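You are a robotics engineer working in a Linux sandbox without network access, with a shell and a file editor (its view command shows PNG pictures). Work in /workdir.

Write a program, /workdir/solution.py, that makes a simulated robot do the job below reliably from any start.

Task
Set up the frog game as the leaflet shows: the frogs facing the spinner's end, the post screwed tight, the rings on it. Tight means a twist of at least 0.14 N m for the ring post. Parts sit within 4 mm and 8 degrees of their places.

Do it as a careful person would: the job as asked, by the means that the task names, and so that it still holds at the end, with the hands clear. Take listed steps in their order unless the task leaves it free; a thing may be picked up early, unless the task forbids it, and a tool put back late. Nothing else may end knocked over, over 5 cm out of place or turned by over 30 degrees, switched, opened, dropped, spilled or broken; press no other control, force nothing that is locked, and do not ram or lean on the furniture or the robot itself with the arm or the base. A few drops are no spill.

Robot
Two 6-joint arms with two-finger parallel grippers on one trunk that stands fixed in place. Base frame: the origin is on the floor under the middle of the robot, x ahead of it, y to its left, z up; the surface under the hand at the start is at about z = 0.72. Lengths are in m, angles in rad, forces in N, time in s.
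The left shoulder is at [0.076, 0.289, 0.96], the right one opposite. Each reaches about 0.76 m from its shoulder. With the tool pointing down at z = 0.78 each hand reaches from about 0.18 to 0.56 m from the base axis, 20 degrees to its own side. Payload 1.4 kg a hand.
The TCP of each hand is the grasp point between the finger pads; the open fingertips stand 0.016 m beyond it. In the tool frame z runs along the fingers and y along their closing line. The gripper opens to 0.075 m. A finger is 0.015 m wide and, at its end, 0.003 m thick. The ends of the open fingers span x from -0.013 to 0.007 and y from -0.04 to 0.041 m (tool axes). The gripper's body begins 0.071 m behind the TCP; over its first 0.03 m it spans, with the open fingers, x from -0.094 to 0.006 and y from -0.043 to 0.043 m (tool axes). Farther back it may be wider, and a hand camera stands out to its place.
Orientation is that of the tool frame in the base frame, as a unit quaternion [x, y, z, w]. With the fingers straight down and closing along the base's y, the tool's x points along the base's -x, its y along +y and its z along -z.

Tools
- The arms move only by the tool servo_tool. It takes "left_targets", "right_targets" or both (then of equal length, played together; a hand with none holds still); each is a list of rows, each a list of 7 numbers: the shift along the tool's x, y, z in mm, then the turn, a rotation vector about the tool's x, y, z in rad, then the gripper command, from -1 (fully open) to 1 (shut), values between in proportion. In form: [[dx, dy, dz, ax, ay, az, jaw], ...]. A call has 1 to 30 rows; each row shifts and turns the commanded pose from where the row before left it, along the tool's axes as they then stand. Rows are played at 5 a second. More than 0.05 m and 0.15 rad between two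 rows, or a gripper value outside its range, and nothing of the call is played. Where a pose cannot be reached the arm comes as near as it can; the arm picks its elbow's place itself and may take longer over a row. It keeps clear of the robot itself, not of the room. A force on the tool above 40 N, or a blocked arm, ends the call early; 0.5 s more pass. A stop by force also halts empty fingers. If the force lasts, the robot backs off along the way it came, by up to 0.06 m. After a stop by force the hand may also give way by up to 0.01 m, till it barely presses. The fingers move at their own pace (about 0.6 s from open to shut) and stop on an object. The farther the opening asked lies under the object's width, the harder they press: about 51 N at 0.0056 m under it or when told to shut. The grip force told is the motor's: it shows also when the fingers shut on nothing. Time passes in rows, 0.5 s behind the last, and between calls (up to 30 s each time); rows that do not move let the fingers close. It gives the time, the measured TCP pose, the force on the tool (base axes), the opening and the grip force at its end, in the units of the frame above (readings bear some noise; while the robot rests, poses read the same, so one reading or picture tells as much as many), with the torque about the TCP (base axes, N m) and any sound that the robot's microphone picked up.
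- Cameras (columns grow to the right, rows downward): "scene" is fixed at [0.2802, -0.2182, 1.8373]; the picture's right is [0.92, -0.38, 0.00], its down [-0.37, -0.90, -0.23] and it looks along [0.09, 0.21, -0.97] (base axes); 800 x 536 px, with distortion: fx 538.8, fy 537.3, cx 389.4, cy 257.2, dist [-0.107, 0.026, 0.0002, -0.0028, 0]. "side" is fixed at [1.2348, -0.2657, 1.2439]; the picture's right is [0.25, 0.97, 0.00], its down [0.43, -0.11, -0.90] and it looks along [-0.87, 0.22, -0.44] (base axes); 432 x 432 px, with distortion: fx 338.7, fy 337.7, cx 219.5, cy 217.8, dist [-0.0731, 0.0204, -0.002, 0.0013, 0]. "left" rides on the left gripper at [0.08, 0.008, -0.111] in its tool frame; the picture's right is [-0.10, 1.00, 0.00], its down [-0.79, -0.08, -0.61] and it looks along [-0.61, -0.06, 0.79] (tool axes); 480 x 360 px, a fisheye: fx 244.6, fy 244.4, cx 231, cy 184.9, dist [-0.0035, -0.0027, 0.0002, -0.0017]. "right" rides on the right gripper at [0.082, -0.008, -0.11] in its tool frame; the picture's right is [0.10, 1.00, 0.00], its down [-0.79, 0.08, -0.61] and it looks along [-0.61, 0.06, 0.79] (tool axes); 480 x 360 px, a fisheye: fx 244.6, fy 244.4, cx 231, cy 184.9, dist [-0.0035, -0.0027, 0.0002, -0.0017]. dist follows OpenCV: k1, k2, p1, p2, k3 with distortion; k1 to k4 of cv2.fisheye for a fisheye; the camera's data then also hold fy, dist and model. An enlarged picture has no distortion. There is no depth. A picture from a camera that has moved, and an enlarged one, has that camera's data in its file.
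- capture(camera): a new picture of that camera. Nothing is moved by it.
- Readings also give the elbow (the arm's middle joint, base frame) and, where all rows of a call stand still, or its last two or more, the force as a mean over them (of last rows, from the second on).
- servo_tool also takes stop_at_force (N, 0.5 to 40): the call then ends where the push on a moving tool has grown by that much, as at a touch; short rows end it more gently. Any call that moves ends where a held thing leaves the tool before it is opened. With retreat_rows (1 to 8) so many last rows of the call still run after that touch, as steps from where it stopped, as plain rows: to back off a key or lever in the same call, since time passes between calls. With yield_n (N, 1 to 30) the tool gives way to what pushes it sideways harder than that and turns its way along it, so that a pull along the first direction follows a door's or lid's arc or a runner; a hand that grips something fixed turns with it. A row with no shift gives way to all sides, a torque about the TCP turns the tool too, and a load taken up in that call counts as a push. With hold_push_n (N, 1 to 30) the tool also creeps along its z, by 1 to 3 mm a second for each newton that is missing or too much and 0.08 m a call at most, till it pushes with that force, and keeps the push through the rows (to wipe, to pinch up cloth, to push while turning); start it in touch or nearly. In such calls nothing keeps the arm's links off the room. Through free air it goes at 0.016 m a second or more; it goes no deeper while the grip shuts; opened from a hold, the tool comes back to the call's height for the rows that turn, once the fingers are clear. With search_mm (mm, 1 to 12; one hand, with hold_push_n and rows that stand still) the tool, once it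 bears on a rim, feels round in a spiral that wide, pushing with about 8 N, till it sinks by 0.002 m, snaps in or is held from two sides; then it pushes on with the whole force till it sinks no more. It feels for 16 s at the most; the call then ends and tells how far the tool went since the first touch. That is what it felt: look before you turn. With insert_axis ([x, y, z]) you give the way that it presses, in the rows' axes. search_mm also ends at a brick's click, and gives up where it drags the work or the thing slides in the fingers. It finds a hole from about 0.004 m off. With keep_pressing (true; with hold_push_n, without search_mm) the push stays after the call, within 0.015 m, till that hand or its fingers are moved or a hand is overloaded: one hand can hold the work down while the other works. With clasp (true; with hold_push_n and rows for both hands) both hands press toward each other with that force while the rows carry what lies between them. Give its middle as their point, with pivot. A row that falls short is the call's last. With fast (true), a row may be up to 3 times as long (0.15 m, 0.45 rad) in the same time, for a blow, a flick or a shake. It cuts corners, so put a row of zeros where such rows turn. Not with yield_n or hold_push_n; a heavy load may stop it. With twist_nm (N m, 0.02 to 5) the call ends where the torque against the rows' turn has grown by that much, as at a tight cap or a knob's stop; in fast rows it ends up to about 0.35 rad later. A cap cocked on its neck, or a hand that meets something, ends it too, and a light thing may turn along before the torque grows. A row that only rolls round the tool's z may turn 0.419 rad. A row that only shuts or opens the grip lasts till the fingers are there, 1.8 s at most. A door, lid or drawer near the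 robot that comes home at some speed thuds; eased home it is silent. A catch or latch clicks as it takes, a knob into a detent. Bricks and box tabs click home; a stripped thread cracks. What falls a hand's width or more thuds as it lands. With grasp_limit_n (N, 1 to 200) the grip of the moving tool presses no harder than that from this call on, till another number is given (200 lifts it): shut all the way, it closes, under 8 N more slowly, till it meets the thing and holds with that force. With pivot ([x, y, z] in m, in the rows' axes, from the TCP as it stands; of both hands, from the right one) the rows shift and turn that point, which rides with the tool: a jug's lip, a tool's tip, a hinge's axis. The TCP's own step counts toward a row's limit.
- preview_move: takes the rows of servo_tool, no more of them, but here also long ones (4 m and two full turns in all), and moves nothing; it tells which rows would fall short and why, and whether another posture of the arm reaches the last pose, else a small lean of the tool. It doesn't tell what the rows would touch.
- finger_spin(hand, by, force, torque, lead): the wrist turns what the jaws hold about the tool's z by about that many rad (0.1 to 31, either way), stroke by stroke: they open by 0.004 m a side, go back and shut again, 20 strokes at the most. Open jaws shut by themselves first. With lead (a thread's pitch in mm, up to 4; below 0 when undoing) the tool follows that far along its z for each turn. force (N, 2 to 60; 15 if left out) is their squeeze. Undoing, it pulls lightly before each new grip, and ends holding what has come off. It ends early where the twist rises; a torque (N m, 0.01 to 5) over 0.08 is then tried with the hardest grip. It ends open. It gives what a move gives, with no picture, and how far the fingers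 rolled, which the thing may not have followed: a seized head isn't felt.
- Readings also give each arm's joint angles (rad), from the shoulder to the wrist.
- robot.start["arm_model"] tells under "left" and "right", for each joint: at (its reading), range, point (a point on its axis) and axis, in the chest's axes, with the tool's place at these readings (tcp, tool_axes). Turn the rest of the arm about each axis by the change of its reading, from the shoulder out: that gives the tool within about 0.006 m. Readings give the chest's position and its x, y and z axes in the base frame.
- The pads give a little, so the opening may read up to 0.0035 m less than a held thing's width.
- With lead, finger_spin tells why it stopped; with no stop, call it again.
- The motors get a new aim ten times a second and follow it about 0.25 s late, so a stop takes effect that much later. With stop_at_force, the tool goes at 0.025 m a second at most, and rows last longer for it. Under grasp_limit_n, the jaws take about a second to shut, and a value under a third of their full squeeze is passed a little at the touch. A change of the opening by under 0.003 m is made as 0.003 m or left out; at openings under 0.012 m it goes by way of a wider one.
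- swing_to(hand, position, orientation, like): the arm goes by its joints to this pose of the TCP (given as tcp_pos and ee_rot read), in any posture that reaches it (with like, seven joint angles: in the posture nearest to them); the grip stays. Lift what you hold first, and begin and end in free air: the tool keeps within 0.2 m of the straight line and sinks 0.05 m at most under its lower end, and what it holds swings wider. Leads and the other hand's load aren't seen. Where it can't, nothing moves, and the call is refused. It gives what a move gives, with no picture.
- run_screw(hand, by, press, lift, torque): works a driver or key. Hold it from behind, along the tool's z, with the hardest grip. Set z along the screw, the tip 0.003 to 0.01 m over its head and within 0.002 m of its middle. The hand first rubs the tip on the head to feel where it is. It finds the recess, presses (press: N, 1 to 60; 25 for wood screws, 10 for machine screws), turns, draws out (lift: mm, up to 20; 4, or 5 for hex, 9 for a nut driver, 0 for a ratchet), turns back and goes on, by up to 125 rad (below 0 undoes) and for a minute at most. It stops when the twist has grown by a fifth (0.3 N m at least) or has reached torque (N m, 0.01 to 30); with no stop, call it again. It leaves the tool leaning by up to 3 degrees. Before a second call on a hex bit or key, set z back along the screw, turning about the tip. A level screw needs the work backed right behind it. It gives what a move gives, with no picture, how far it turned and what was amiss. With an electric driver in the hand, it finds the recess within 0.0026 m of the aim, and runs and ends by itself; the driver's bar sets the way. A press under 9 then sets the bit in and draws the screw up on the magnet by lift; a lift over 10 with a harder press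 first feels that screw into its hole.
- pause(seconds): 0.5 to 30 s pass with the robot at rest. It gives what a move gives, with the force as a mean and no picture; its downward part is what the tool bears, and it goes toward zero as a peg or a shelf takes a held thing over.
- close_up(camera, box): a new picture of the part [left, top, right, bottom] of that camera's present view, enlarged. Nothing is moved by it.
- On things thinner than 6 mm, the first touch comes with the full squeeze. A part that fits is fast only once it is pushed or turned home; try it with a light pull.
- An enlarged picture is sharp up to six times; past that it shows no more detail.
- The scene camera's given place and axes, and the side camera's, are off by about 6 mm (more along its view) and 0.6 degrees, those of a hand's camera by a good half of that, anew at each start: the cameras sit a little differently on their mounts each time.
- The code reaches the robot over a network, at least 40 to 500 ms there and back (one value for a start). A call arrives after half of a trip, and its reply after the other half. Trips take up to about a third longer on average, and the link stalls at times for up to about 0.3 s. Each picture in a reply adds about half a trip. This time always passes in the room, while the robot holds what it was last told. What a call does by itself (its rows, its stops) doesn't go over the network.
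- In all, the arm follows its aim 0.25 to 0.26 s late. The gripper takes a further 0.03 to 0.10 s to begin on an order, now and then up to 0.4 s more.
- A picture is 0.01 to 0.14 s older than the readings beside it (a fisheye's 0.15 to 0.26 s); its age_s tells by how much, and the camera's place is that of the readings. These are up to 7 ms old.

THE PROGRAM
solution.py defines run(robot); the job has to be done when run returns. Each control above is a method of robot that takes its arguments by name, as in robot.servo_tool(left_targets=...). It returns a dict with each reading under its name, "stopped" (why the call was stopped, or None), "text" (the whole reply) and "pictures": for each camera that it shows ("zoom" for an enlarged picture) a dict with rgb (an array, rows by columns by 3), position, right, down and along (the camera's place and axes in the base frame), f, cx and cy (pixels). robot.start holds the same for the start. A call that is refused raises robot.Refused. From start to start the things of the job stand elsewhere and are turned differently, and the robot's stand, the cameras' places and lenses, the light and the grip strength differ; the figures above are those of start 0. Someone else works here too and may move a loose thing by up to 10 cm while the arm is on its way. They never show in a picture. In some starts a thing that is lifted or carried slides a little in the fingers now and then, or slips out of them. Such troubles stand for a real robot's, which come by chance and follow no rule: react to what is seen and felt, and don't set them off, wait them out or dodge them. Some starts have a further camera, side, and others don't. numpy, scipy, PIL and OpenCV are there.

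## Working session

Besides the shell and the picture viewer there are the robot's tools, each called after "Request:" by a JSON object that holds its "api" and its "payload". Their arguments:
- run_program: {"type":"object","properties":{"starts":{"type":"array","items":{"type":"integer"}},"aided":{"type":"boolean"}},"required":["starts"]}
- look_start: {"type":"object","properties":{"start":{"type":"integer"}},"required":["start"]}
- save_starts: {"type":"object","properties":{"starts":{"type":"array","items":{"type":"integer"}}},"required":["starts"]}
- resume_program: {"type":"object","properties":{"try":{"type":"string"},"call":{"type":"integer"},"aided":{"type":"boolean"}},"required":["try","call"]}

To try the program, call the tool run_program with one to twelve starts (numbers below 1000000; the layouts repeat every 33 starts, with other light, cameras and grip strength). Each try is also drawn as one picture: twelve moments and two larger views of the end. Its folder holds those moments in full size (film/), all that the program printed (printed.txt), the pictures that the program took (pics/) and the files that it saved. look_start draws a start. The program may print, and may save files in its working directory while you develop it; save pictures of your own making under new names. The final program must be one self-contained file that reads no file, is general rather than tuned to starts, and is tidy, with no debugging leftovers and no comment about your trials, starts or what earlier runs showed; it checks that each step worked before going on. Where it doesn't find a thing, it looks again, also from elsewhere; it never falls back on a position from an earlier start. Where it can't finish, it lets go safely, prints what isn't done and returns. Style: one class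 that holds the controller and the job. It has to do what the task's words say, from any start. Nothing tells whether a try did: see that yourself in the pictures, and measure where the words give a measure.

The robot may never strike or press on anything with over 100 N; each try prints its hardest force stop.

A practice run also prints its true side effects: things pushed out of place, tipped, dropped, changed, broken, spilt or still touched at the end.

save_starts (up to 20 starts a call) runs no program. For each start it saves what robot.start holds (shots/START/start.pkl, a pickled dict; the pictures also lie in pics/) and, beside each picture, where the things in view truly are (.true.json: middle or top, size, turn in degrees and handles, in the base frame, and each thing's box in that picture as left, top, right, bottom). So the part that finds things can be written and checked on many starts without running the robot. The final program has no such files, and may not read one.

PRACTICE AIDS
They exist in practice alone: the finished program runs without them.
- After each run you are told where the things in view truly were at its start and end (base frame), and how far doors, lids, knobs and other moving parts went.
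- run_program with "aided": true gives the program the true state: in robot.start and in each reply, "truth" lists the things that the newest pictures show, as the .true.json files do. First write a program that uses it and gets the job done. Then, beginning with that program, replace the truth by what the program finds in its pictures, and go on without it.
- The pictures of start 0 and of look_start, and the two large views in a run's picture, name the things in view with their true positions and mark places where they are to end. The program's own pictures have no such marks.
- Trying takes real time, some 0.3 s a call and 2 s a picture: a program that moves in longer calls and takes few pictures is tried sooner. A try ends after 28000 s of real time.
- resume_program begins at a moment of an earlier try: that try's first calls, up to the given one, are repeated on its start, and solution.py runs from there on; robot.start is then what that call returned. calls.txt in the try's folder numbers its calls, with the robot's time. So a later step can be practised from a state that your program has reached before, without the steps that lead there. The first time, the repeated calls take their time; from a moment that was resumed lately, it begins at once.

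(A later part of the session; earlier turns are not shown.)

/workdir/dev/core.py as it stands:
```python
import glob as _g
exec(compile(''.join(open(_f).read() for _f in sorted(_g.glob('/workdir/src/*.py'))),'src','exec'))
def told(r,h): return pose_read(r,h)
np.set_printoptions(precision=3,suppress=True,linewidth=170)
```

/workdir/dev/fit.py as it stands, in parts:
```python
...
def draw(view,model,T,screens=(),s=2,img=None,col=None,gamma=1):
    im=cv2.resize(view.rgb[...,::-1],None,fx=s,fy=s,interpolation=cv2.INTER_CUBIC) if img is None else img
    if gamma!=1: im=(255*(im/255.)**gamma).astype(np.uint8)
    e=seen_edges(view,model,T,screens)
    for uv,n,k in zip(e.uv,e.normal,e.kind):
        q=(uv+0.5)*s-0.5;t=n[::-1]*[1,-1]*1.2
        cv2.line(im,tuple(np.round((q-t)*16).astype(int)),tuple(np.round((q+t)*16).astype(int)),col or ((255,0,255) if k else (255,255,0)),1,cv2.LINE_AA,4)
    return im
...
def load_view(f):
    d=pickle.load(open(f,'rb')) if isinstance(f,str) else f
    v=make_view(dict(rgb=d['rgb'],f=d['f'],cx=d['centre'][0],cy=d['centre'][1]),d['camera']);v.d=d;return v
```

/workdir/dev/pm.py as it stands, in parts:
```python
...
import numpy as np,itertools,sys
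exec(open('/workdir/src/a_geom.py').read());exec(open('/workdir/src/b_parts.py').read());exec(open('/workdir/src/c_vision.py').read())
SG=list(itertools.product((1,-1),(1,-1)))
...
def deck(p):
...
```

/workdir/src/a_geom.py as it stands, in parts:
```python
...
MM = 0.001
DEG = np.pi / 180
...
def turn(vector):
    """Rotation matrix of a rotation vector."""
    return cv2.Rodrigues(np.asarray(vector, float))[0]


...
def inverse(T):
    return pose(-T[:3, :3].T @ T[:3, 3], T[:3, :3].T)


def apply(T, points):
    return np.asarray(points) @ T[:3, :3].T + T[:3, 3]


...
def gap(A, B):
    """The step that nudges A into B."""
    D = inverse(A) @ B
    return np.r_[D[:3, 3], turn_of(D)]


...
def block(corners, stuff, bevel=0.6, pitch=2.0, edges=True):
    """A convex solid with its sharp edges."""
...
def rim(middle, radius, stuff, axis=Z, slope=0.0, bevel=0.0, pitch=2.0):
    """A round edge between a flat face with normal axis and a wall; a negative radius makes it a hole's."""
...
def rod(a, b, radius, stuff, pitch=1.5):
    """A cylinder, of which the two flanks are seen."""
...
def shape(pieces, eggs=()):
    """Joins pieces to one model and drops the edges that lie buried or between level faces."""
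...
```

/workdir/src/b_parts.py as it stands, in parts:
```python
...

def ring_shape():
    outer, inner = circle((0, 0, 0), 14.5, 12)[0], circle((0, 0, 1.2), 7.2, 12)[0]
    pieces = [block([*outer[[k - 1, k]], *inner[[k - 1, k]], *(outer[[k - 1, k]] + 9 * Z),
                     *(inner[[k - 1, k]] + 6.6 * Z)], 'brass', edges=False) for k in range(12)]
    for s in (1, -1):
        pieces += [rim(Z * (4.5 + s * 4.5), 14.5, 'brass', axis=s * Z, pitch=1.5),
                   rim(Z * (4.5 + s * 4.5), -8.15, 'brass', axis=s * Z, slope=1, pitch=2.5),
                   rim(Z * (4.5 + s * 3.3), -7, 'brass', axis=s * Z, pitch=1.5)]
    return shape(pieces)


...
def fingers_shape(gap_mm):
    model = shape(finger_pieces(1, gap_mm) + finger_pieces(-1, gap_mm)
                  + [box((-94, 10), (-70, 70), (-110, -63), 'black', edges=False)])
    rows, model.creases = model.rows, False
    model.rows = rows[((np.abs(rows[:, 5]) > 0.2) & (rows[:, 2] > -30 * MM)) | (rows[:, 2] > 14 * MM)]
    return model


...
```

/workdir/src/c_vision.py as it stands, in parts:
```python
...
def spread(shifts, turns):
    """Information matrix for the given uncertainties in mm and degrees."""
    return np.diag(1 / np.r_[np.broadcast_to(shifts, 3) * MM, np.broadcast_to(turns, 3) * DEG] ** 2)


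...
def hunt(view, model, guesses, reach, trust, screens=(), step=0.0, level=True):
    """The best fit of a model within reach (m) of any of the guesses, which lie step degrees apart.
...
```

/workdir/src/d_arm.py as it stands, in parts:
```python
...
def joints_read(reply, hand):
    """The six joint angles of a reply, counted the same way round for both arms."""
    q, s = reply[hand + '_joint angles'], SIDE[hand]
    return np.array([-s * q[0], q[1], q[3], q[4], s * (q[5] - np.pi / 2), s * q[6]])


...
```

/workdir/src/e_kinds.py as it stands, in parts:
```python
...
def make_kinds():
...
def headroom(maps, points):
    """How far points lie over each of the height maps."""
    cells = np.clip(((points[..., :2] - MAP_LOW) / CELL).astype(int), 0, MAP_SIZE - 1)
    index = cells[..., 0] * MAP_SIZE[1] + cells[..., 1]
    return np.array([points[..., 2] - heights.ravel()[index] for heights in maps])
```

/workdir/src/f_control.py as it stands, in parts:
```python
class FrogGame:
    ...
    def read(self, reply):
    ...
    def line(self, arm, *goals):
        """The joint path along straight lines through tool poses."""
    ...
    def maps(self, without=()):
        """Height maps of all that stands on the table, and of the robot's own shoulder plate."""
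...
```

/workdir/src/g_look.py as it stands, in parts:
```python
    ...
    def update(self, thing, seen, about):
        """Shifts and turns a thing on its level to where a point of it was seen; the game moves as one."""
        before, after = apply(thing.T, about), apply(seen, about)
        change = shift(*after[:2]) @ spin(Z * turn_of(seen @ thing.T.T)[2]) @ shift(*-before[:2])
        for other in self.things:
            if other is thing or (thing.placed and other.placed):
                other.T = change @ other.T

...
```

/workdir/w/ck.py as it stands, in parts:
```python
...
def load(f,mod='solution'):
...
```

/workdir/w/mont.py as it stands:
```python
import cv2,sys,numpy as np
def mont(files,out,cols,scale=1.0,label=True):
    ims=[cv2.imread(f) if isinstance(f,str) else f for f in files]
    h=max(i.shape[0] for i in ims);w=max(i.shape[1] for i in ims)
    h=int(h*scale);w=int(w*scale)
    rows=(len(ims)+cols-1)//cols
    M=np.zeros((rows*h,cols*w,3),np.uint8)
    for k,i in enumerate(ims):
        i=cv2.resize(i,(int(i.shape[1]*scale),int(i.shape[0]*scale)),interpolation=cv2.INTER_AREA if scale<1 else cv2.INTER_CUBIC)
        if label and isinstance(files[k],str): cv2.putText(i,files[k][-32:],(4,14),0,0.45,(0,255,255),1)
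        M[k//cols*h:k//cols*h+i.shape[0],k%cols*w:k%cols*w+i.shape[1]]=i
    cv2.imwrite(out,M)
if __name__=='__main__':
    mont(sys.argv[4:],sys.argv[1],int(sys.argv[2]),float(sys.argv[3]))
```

View /tmp/m.png

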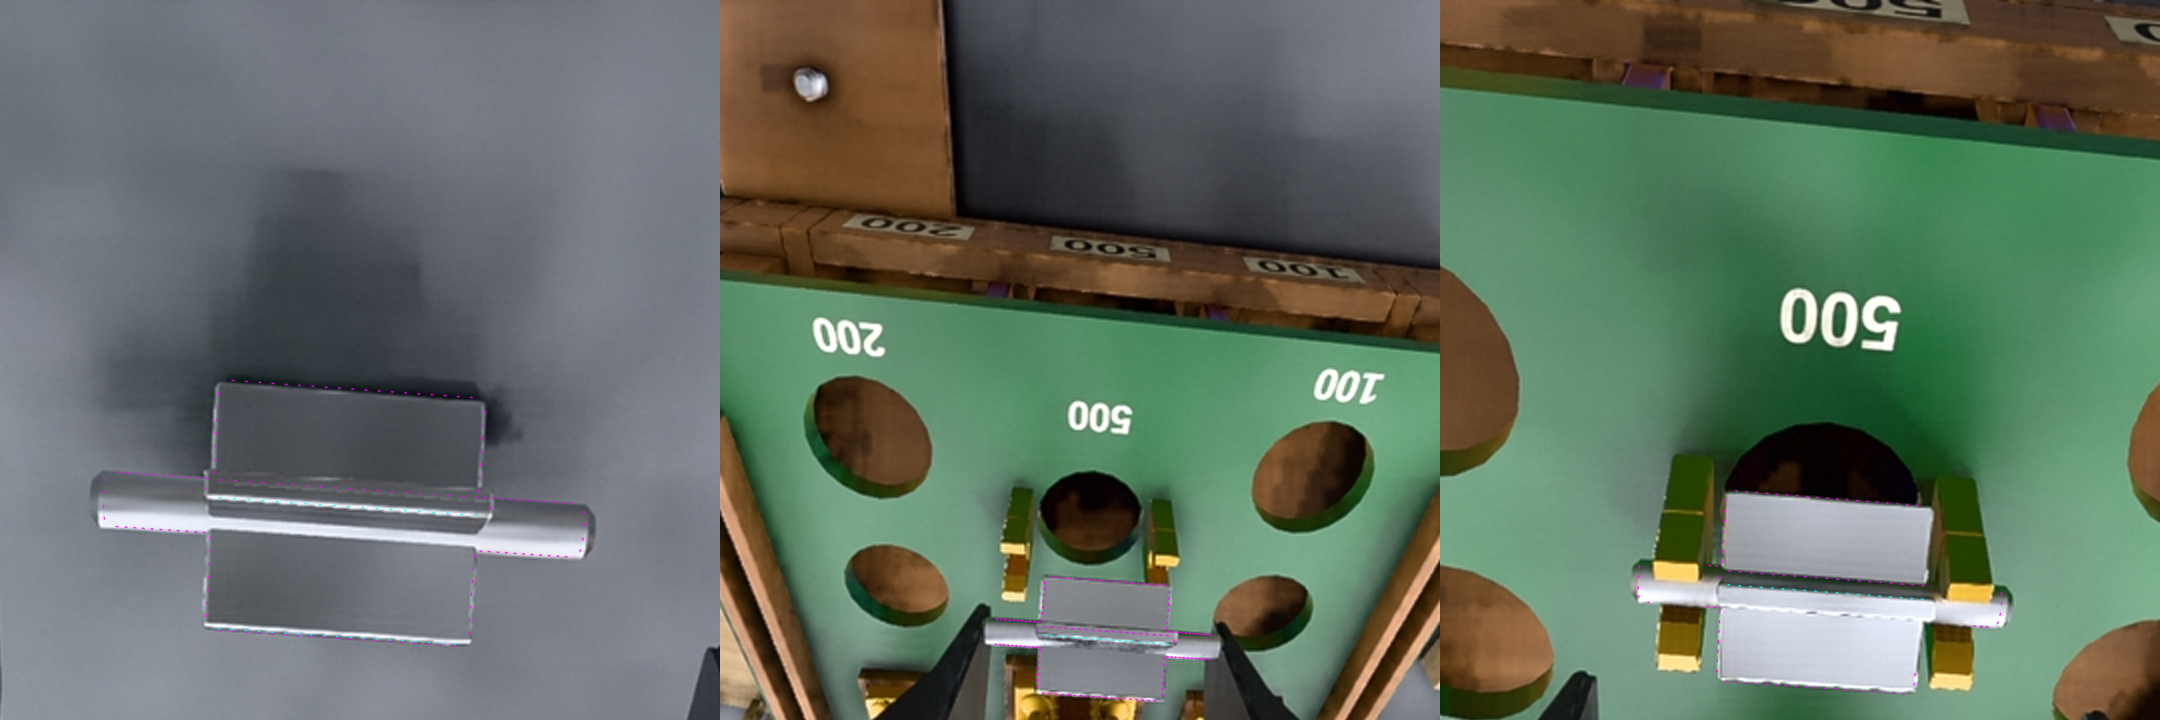

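```bash
cd /workdir && cat > w/spin2.py <<'E'
import sys;sys.path[:0]=['dev','w']
from fit import *
def fn(p,arg):
    paddle = np.array(list(itertools.product((-p['l'], p['l']), (-p['w'], p['w']), (-p['t'], p['t']))))
    return shape([rod(-26 * X, 26 * X, p['r'], 'steel', pitch=1)]
                 + [rim(s * 27 * X, 2, 'steel', axis=s * X, slope=1, pitch=0.6) for s in (1, -1)]
                 + [block(paddle @ turn(X * s * 45 * DEG), 'steel', bevel=0.4, pitch=1.5) for s in (1, -1)])
K=make_kinds();V=[]
for n in (505,515,523):
    v=load_view(f'runs/037_start0/v{n:04d}.pkl')
    T=[T for nm,T in v.d['things'] if nm=='spinner'][0]
    tool,w=v.d['arms']['right']
    scr=[(K[nm].model,U) for nm,U in v.d['things'] if nm!='spinner']+[(fingers_shape(round(w/MM*2)/2),tool)]
    V.append((v,T,scr))
for l,w,t in itertools.product((14,14.4),(13,13.5,14),(0.8,1.0)):
    m=fn(dict(l=l,w=w,t=t,r=3),0);o=''
    for v,T,scr in V:
        f=hunt(v,m,[T],0.008,spread(5,3),scr,level=False)
        o+=f' | {f.support:.2f} {np.round(gap(T,f.T)[:4]/([MM]*3+[DEG]),1)}'
    print(l,w,t,o)
m=fn(dict(l=14,w=13.5,t=1,r=3),0);ims=[]
for v,T,scr in V:
    f=hunt(v,m,[T],0.008,spread(5,3),scr,level=False)
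    ims.append(draw(v,m,f.T,scr,s=2))
cv2.imwrite('/tmp/m.png',np.hstack([im[330:720,:720] if im.shape[1]<=720 else im[330:720,(im.shape[1]-720)//2:][:,:720] for im in ims]))
E
python3 w/spin2.py
```

```text
14 13 0.8  | 0.89 [-1.8  1.1 -2.3  3. ] | 0.76 [ 0.5 -5.6  6.5 -3.9] | 0.86 [-1.3  0.3 -0.3 -5.8]
14 13 1.0  | 0.90 [-1.8  1.  -2.6  2.5] | 0.79 [ 0.3 -4.4  5.2  0.6] | 0.86 [-1.3  0.3 -0.2 -5.2]
14 13.5 0.8  | 0.79 [-1.8  0.4 -3.4  3. ] | 0.68 [ 0.6 -3.2  3.8 -3.8] | 0.79 [-1.   1.5 -1.7 -5.4]
14 13.5 1.0  | 0.80 [-1.7 -0.5 -4.8  3. ] | 0.73 [ 0.2 -3.4  4.   1.2] | 0.84 [-0.9  1.3 -1.5 -4.6]
14 14 0.8  | 0.73 [-1.7 -0.4 -4.5  3.3] | 0.73 [ 1.4  0.9 -0.7 -3.4] | 0.72 [-1.7  3.6 -4.8 -1.9]
14 14 1.0  | 0.73 [-1.6 -2.2 -7.4  3.6] | 0.77 [ 1.3  2.8 -3.1  1. ] | 0.69 [-1.6  2.7 -3.3 -4.4]
14.4 13 0.8  | 0.88 [-1.7  0.5 -3.2  3. ] | 0.83 [ 0.4 -4.5  5.3 -4.2] | 0.92 [-1.3  0.6 -0.6 -6. ]
14.4 13 1.0  | 0.89 [-1.7  0.5 -3.3  2.5] | 0.91 [ 0.3 -3.9  4.5 -0.2] | 0.97 [-1.3  0.4 -0.3 -5. ]
14.4 13.5 0.8  | 0.87 [-1.7 -0.8 -5.   3. ] | 0.79 [ 0.3 -3.8  4.7 -3.6] | 0.86 [-1.4  2.2 -2.7 -5.5]
14.4 13.5 1.0  | 0.88 [-1.6 -1.4 -6.   2.7] | 0.84 [ 0.2 -2.5  3.   0.7] | 0.91 [-1.4  1.7 -2.  -4.8]
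14.4 14 0.8  | 0.82 [-1.6 -1.3 -5.9  3.4] | 0.64 [ 0.3 -0.9  1.4 -3.3] | 0.80 [-1.6  3.4 -4.5 -2. ]
14.4 14 1.0  | 0.83 [-1.5 -2.5 -7.8  3.4] | 0.72 [ 0.2  1.  -1.   1.5] | 0.79 [-1.5  2.8 -3.4 -4.4]
```

View /tmp/m.png

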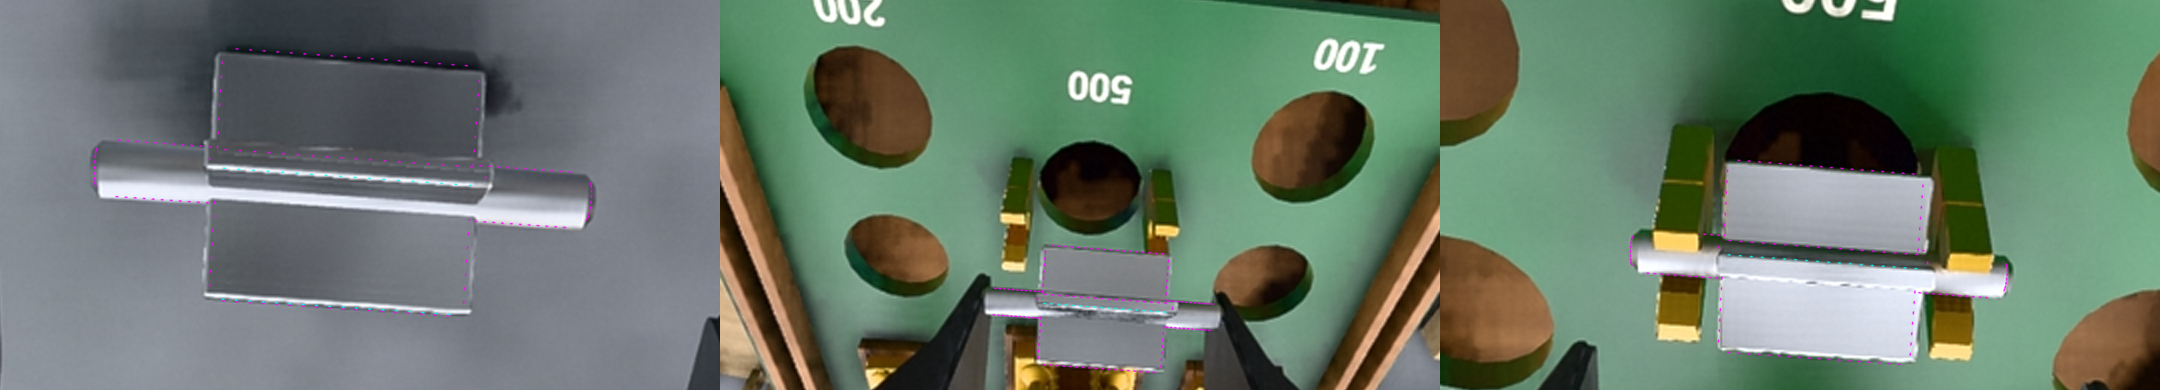

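```bash
cd /workdir && cat w/ck.py; cat > w/t1.py <<'E'
import sys;sys.path[:0]=['dev','w']
from ck import *
g=load('runs/037_start0/ck_0503_11_975.10.pkl')
L={l['n']:l for l in pickle.load(open('runs/037_start0/log.pkl','rb'))}
arm=g.arms[1]
for n in (511,512,518,519,520,521):
    r=L[n]['reply'];q=joints_read(r,'right');T=g.tool(arm,q)
    P=apply(T,arm.body.points+arm.body.opening*0.054)
    h=headroom(g.maps([t for t in g.things if t.kind.name=='spinner']),P)
    print(n,np.round(apply(inverse(g.deck.T),T[:3,3])*1e3,1),'z',np.round((inverse(g.deck.T)@T)[:3,2],2),'x',np.round((inverse(g.deck.T)@T)[:3,0],2),np.round(h.min(1)*1e3,1),arm.body.points[h[0].argmin()]*1e3,r['right_contact_force'],round(T[2,3],4))
E
python3 w/t1.py
```

```text
"""load a checkpoint offline"""
import sys,os,pickle,glob
import numpy as np
def load(f,mod='solution'):
    sys.path.insert(0,'/workdir')
    cwd=os.getcwd();os.makedirs('/tmp/ck',exist_ok=True);os.chdir('/tmp/ck')
    S=__import__(mod);os.chdir(cwd)
    g=S.FrogGame.__new__(S.FrogGame);g.kinds=S.make_kinds()
    u=S._U(open(f,'rb'));u.kinds=g.kinds;n,tag,st=u.load();vars(g).update(st);g.plate=S.relief(S.trunk_shape(),np.eye(4))
    for t in g.things:t.relief=None
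    if abs(g.tray.T[2,3]-S.TABLE)<0.001:
        for t in g.things:
            if t.placed:t.T=S.shift(z=0.002)@t.T
        for a in g.arms:a.base=S.shift(z=0.002)@a.base
    g.note=lambda *a,**k:None
    return S,gTraceback (most recent call last):
  File "/workdir/w/t1.py", line 5, in <module>
    arm=g.arms[1]
        ^^^^^^
AttributeError: 'tuple' object has no attribute 'arms'
```

```bash
cd /workdir && sed -i "s/^g=load(\(.*\))/S,g=load(\1);globals().update({k:v for k,v in vars(S).items() if k[0]!='_'})/" w/t1.py && python3 w/t1.py
```

```text
511 [ 360.9 -112.   -77.8] z [ 0.01  0.14 -0.99] x [-0.1  -0.98 -0.14] [-1.6 -1.6 -1.6] [ 6. -3. 16.] [-1.1, -0.6, 8.9] 0.7352
512 [ 360.2 -111.4  -77.8] z [ 0.01  0.15 -0.99] x [-0.09 -0.98 -0.15] [-1.6 -1.6 -1.6] [ 6. -3. 16.] [-1.7, -0.5, 8.9] 0.7352
518 [  3.8 -49.1  56.4] z [ 0.    0.17 -0.99] x [-0.01 -0.99 -0.17] [13.3 11.3 11.3] [-6.  0. 16.] [2.2, 2.0, -0.3] 0.8694
519 [  3.2 -50.3  37.4] z [-0.    0.16 -0.99] x [-0.   -0.99 -0.16] [-6.7 -7.6 -7.8] [ 6.  0. 16.] [0.5, 1.5, 0.3] 0.8504
520 [  2.5 -50.4  36.9] z [-0.    0.17 -0.99] x [-0.   -0.99 -0.17] [19.8 -8.1 -8.2] [ 6. -3. 16.] [1.9, 1.5, 4.8] 0.8499
521 [  0.6 -49.   34.4] z [-0.01  0.18 -0.98] x [-0.   -0.98 -0.18] [ 17.   -9.9 -11. ] [ 6. -3. 16.] [0.9, 0.2, -0.1] 0.8474
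```

```bash
cd /workdir && python3 - <<'E'
import pickle,numpy as np
np.set_printoptions(precision=3,suppress=True)
for n in (287,293,300,311,317,323):
    d=pickle.load(open(f'runs/036_start0/v{n:04d}.pkl','rb'))
    T=[T for nm,T in d['things'] if nm=='post'][0];print(n,T[:3,3],T[:3,2])
E
python3 w/mont.py /tmp/m.png 3 1 runs/037_start0/film/0[0-2]*.png runs/036_start0/film/0[1-4]*.png; sed -n 300,325p runs/037_start0/calls.txt | tr '\n' ';'; echo;  sed -n 300,325p runs/036_start0/calls.txt | tr '\n' ';'; cat runs/037_start0/printed.txt | head
```

```text
287 [ 0.5   -0.383  0.735] [ 0.991  0.033 -0.131]
293 [ 0.5   -0.384  0.735] [ 0.991  0.033 -0.131]
300 [ 0.323 -0.033  0.734] [-0.496  0.859 -0.131]
311 [ 0.327 -0.035  0.734] [-0.501  0.855 -0.131]
317 [0.344 0.345 0.72 ] [0. 0. 1.]
323 [ 0.323 -0.09   0.752] [-0.    0.01  1.  ]
300 578.4 s close_up;301 580.0 s servo_tool;302 581.8 s servo_tool;303 582.9 s servo_tool;304 584.0 s servo_tool;305 585.1 s servo_tool;306 586.2 s servo_tool;307 587.3 s servo_tool;308 589.2 s servo_tool;309 596.4 s servo_tool;310 598.1 s servo_tool;311 598.4 s close_up;312 600.1 s servo_tool;313 601.6 s servo_tool;314 602.7 s servo_tool;315 604.4 s servo_tool;316 611.6 s servo_tool;317 611.8 s close_up;318 613.1 s servo_tool;319 614.9 s servo_tool;320 616.0 s servo_tool;321 617.8 s servo_tool;322 622.3 s servo_tool;323 622.5 s close_up;324 624.5 s servo_tool;325 625.6 s servo_tool;
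300 578.4 s close_up;301 580.0 s servo_tool;302 581.8 s servo_tool;303 582.9 s servo_tool;304 584.0 s servo_tool;305 585.1 s servo_tool;306 586.2 s servo_tool;307 587.3 s servo_tool;308 589.2 s servo_tool;309 596.4 s servo_tool;310 598.1 s servo_tool;311 598.4 s close_up;312 600.1 s servo_tool;313 601.6 s servo_tool;314 602.7 s servo_tool;315 604.4 s servo_tool;316 611.6 s servo_tool;317 611.8 s close_up;318 613.1 s servo_tool;319 614.9 s servo_tool;320 616.0 s servo_tool;321 617.9 s servo_tool;322 622.5 s servo_tool;323 622.7 s close_up;324 624.6 s servo_tool;325 625.9 s servo_tool;
```

View /tmp/m.png

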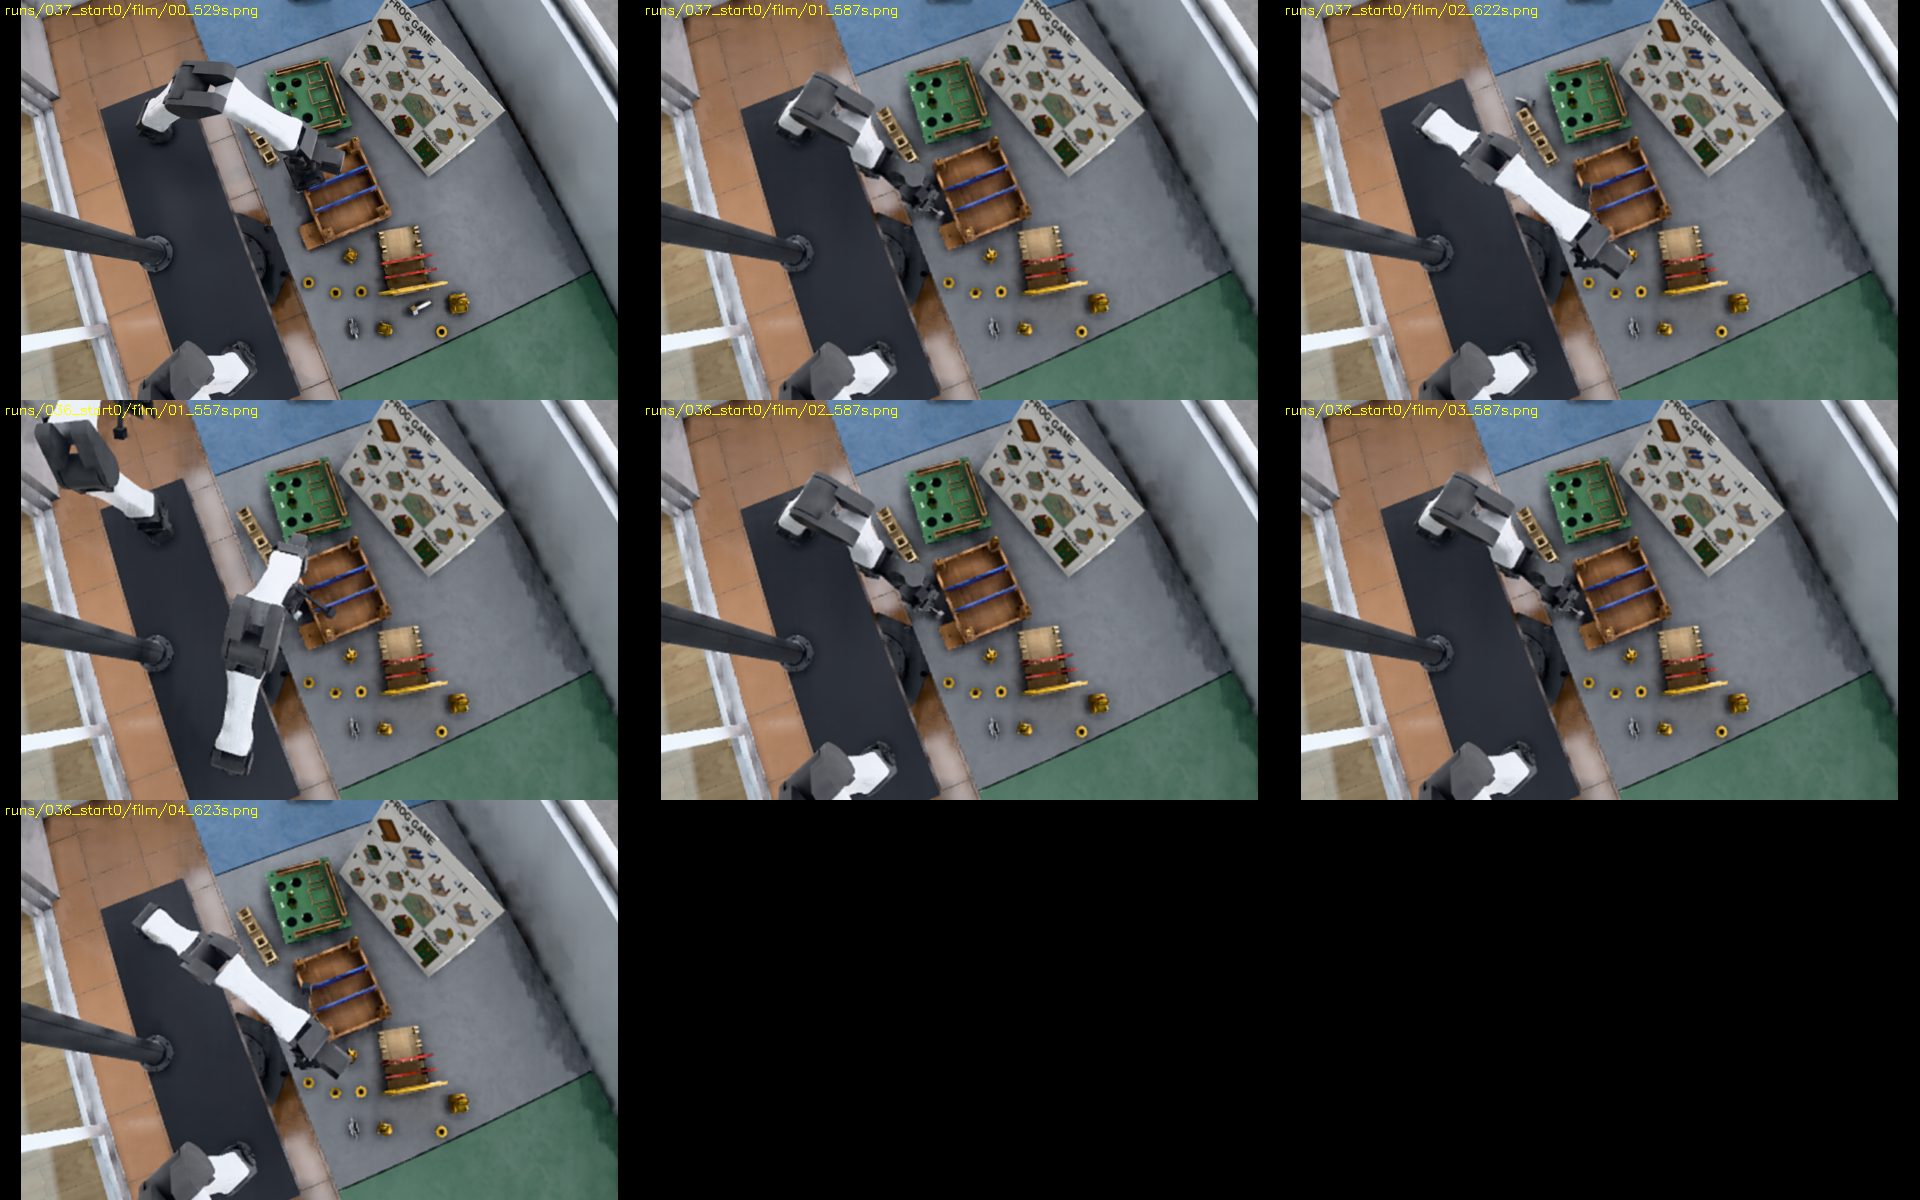

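```bash
cd /workdir && cp -r src old/src_037 && python3 - <<'E'
import re
def sub(f,a,b,n=1):
    s=open(f).read();assert s.count(a)>=1,(f,a);assert n==0 or s.count(a)==n,(f,a,s.count(a));open(f,'w').write(s.replace(a,b))
def between(f,a,b,new):
    s=open(f).read();i=s.index(a);j=s.index(b,i) if b else len(s);open(f,'w').write(s[:i]+new+s[j:])
open('w/ed.py','w').write('''def sub(f,a,b,n=1):
    f='/workdir/src/'+f;s=open(f).read();assert s.count(a)>=1,(f,a);assert n==0 or s.count(a)==n,(f,a,s.count(a));open(f,'w').write(s.replace(a,b))
def between(f,a,b,new):
    f='/workdir/src/'+f;s=open(f).read();i=s.index(a);j=s.index(b,i) if b else len(s);open(f,'w').write(s[:i]+new+s[j:])
''')
between('src/b_parts.py','    paddle = np.array','def ring_shape','''    paddle = np.array(list(itertools.product((-14.45, 14.45), (-13, 13), (-1, 1))))
    return shape([rod(-26 * X, 26 * X, 3, 'steel', pitch=1)]
                 + [rim(s * 27 * X, 2, 'steel', axis=s * X, slope=1, pitch=0.6) for s in (1, -1)]
                 + [block(paddle @ turn(X * s * 45 * DEG), 'steel', bevel=0.4, pitch=1.5) for s in (1, -1)])


''')
E
cat > w/t2.py <<'E'
import sys;sys.path[:0]=['dev','w']
from ck import *
S,g=load('runs/037_start0/ck_0503_11_975.10.pkl');globals().update({k:v for k,v in vars(S).items() if k[0]!='_'})
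from fit import load_view
import cv2
d=pickle.load(open('runs/036_start0/v0407.pkl','rb'))
D=[T for n,T in d['things'] if n=='deck'][0]
im=cv2.imread('runs/037_start0/film/11_1267s.png');ref=cv2.imread('start0/pics/000_scene.png');print(im.shape,ref.shape)
L=g.lenses['scene'];K=np.array([[L['f'],0,L['cx']],[0,L['fy'],L['cy']],[0,0,1]])
# rectified top view of the plane z=0.742 in the deck's frame
u,v=np.meshgrid(np.arange(-140,140,.33),np.arange(140,-140,-.33))
P=apply(inverse(g.scene)@D,np.c_[u.ravel(),v.ravel(),np.full(u.size,-8.)]*MM)
uv=cv2.projectPoints(P,np.zeros(3),np.zeros(3),K,np.array(L['dist'],float))[0].reshape(*u.shape,2).astype(np.float32)
s=400/536
a=cv2.remap(im,((uv-[400,268])*s+[320,200]).astype(np.float32),None,cv2.INTER_CUBIC)
b=cv2.remap(cv2.imread('runs/037_start0/film/04_730s.png'),((uv-[400,268])*s+[320,200]).astype(np.float32),None,cv2.INTER_CUBIC)
for o in (a,b):
  for k in range(-120,121,20):
    p=int((k+140)/.33);cv2.line(o,(p,0),(p,12),(0,0,255));cv2.line(o,(0,p),(12,p),(0,0,255));cv2.putText(o,str(k),(p-12,24),0,.4,(0,0,255));cv2.putText(o,str(-k),(14,p+4),0,.4,(0,0,255))
cv2.imwrite('/tmp/m.png',np.hstack([a,b]))
E
python3 w/t2.py
```

```text
(400, 640, 3) (536, 800, 3)
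```

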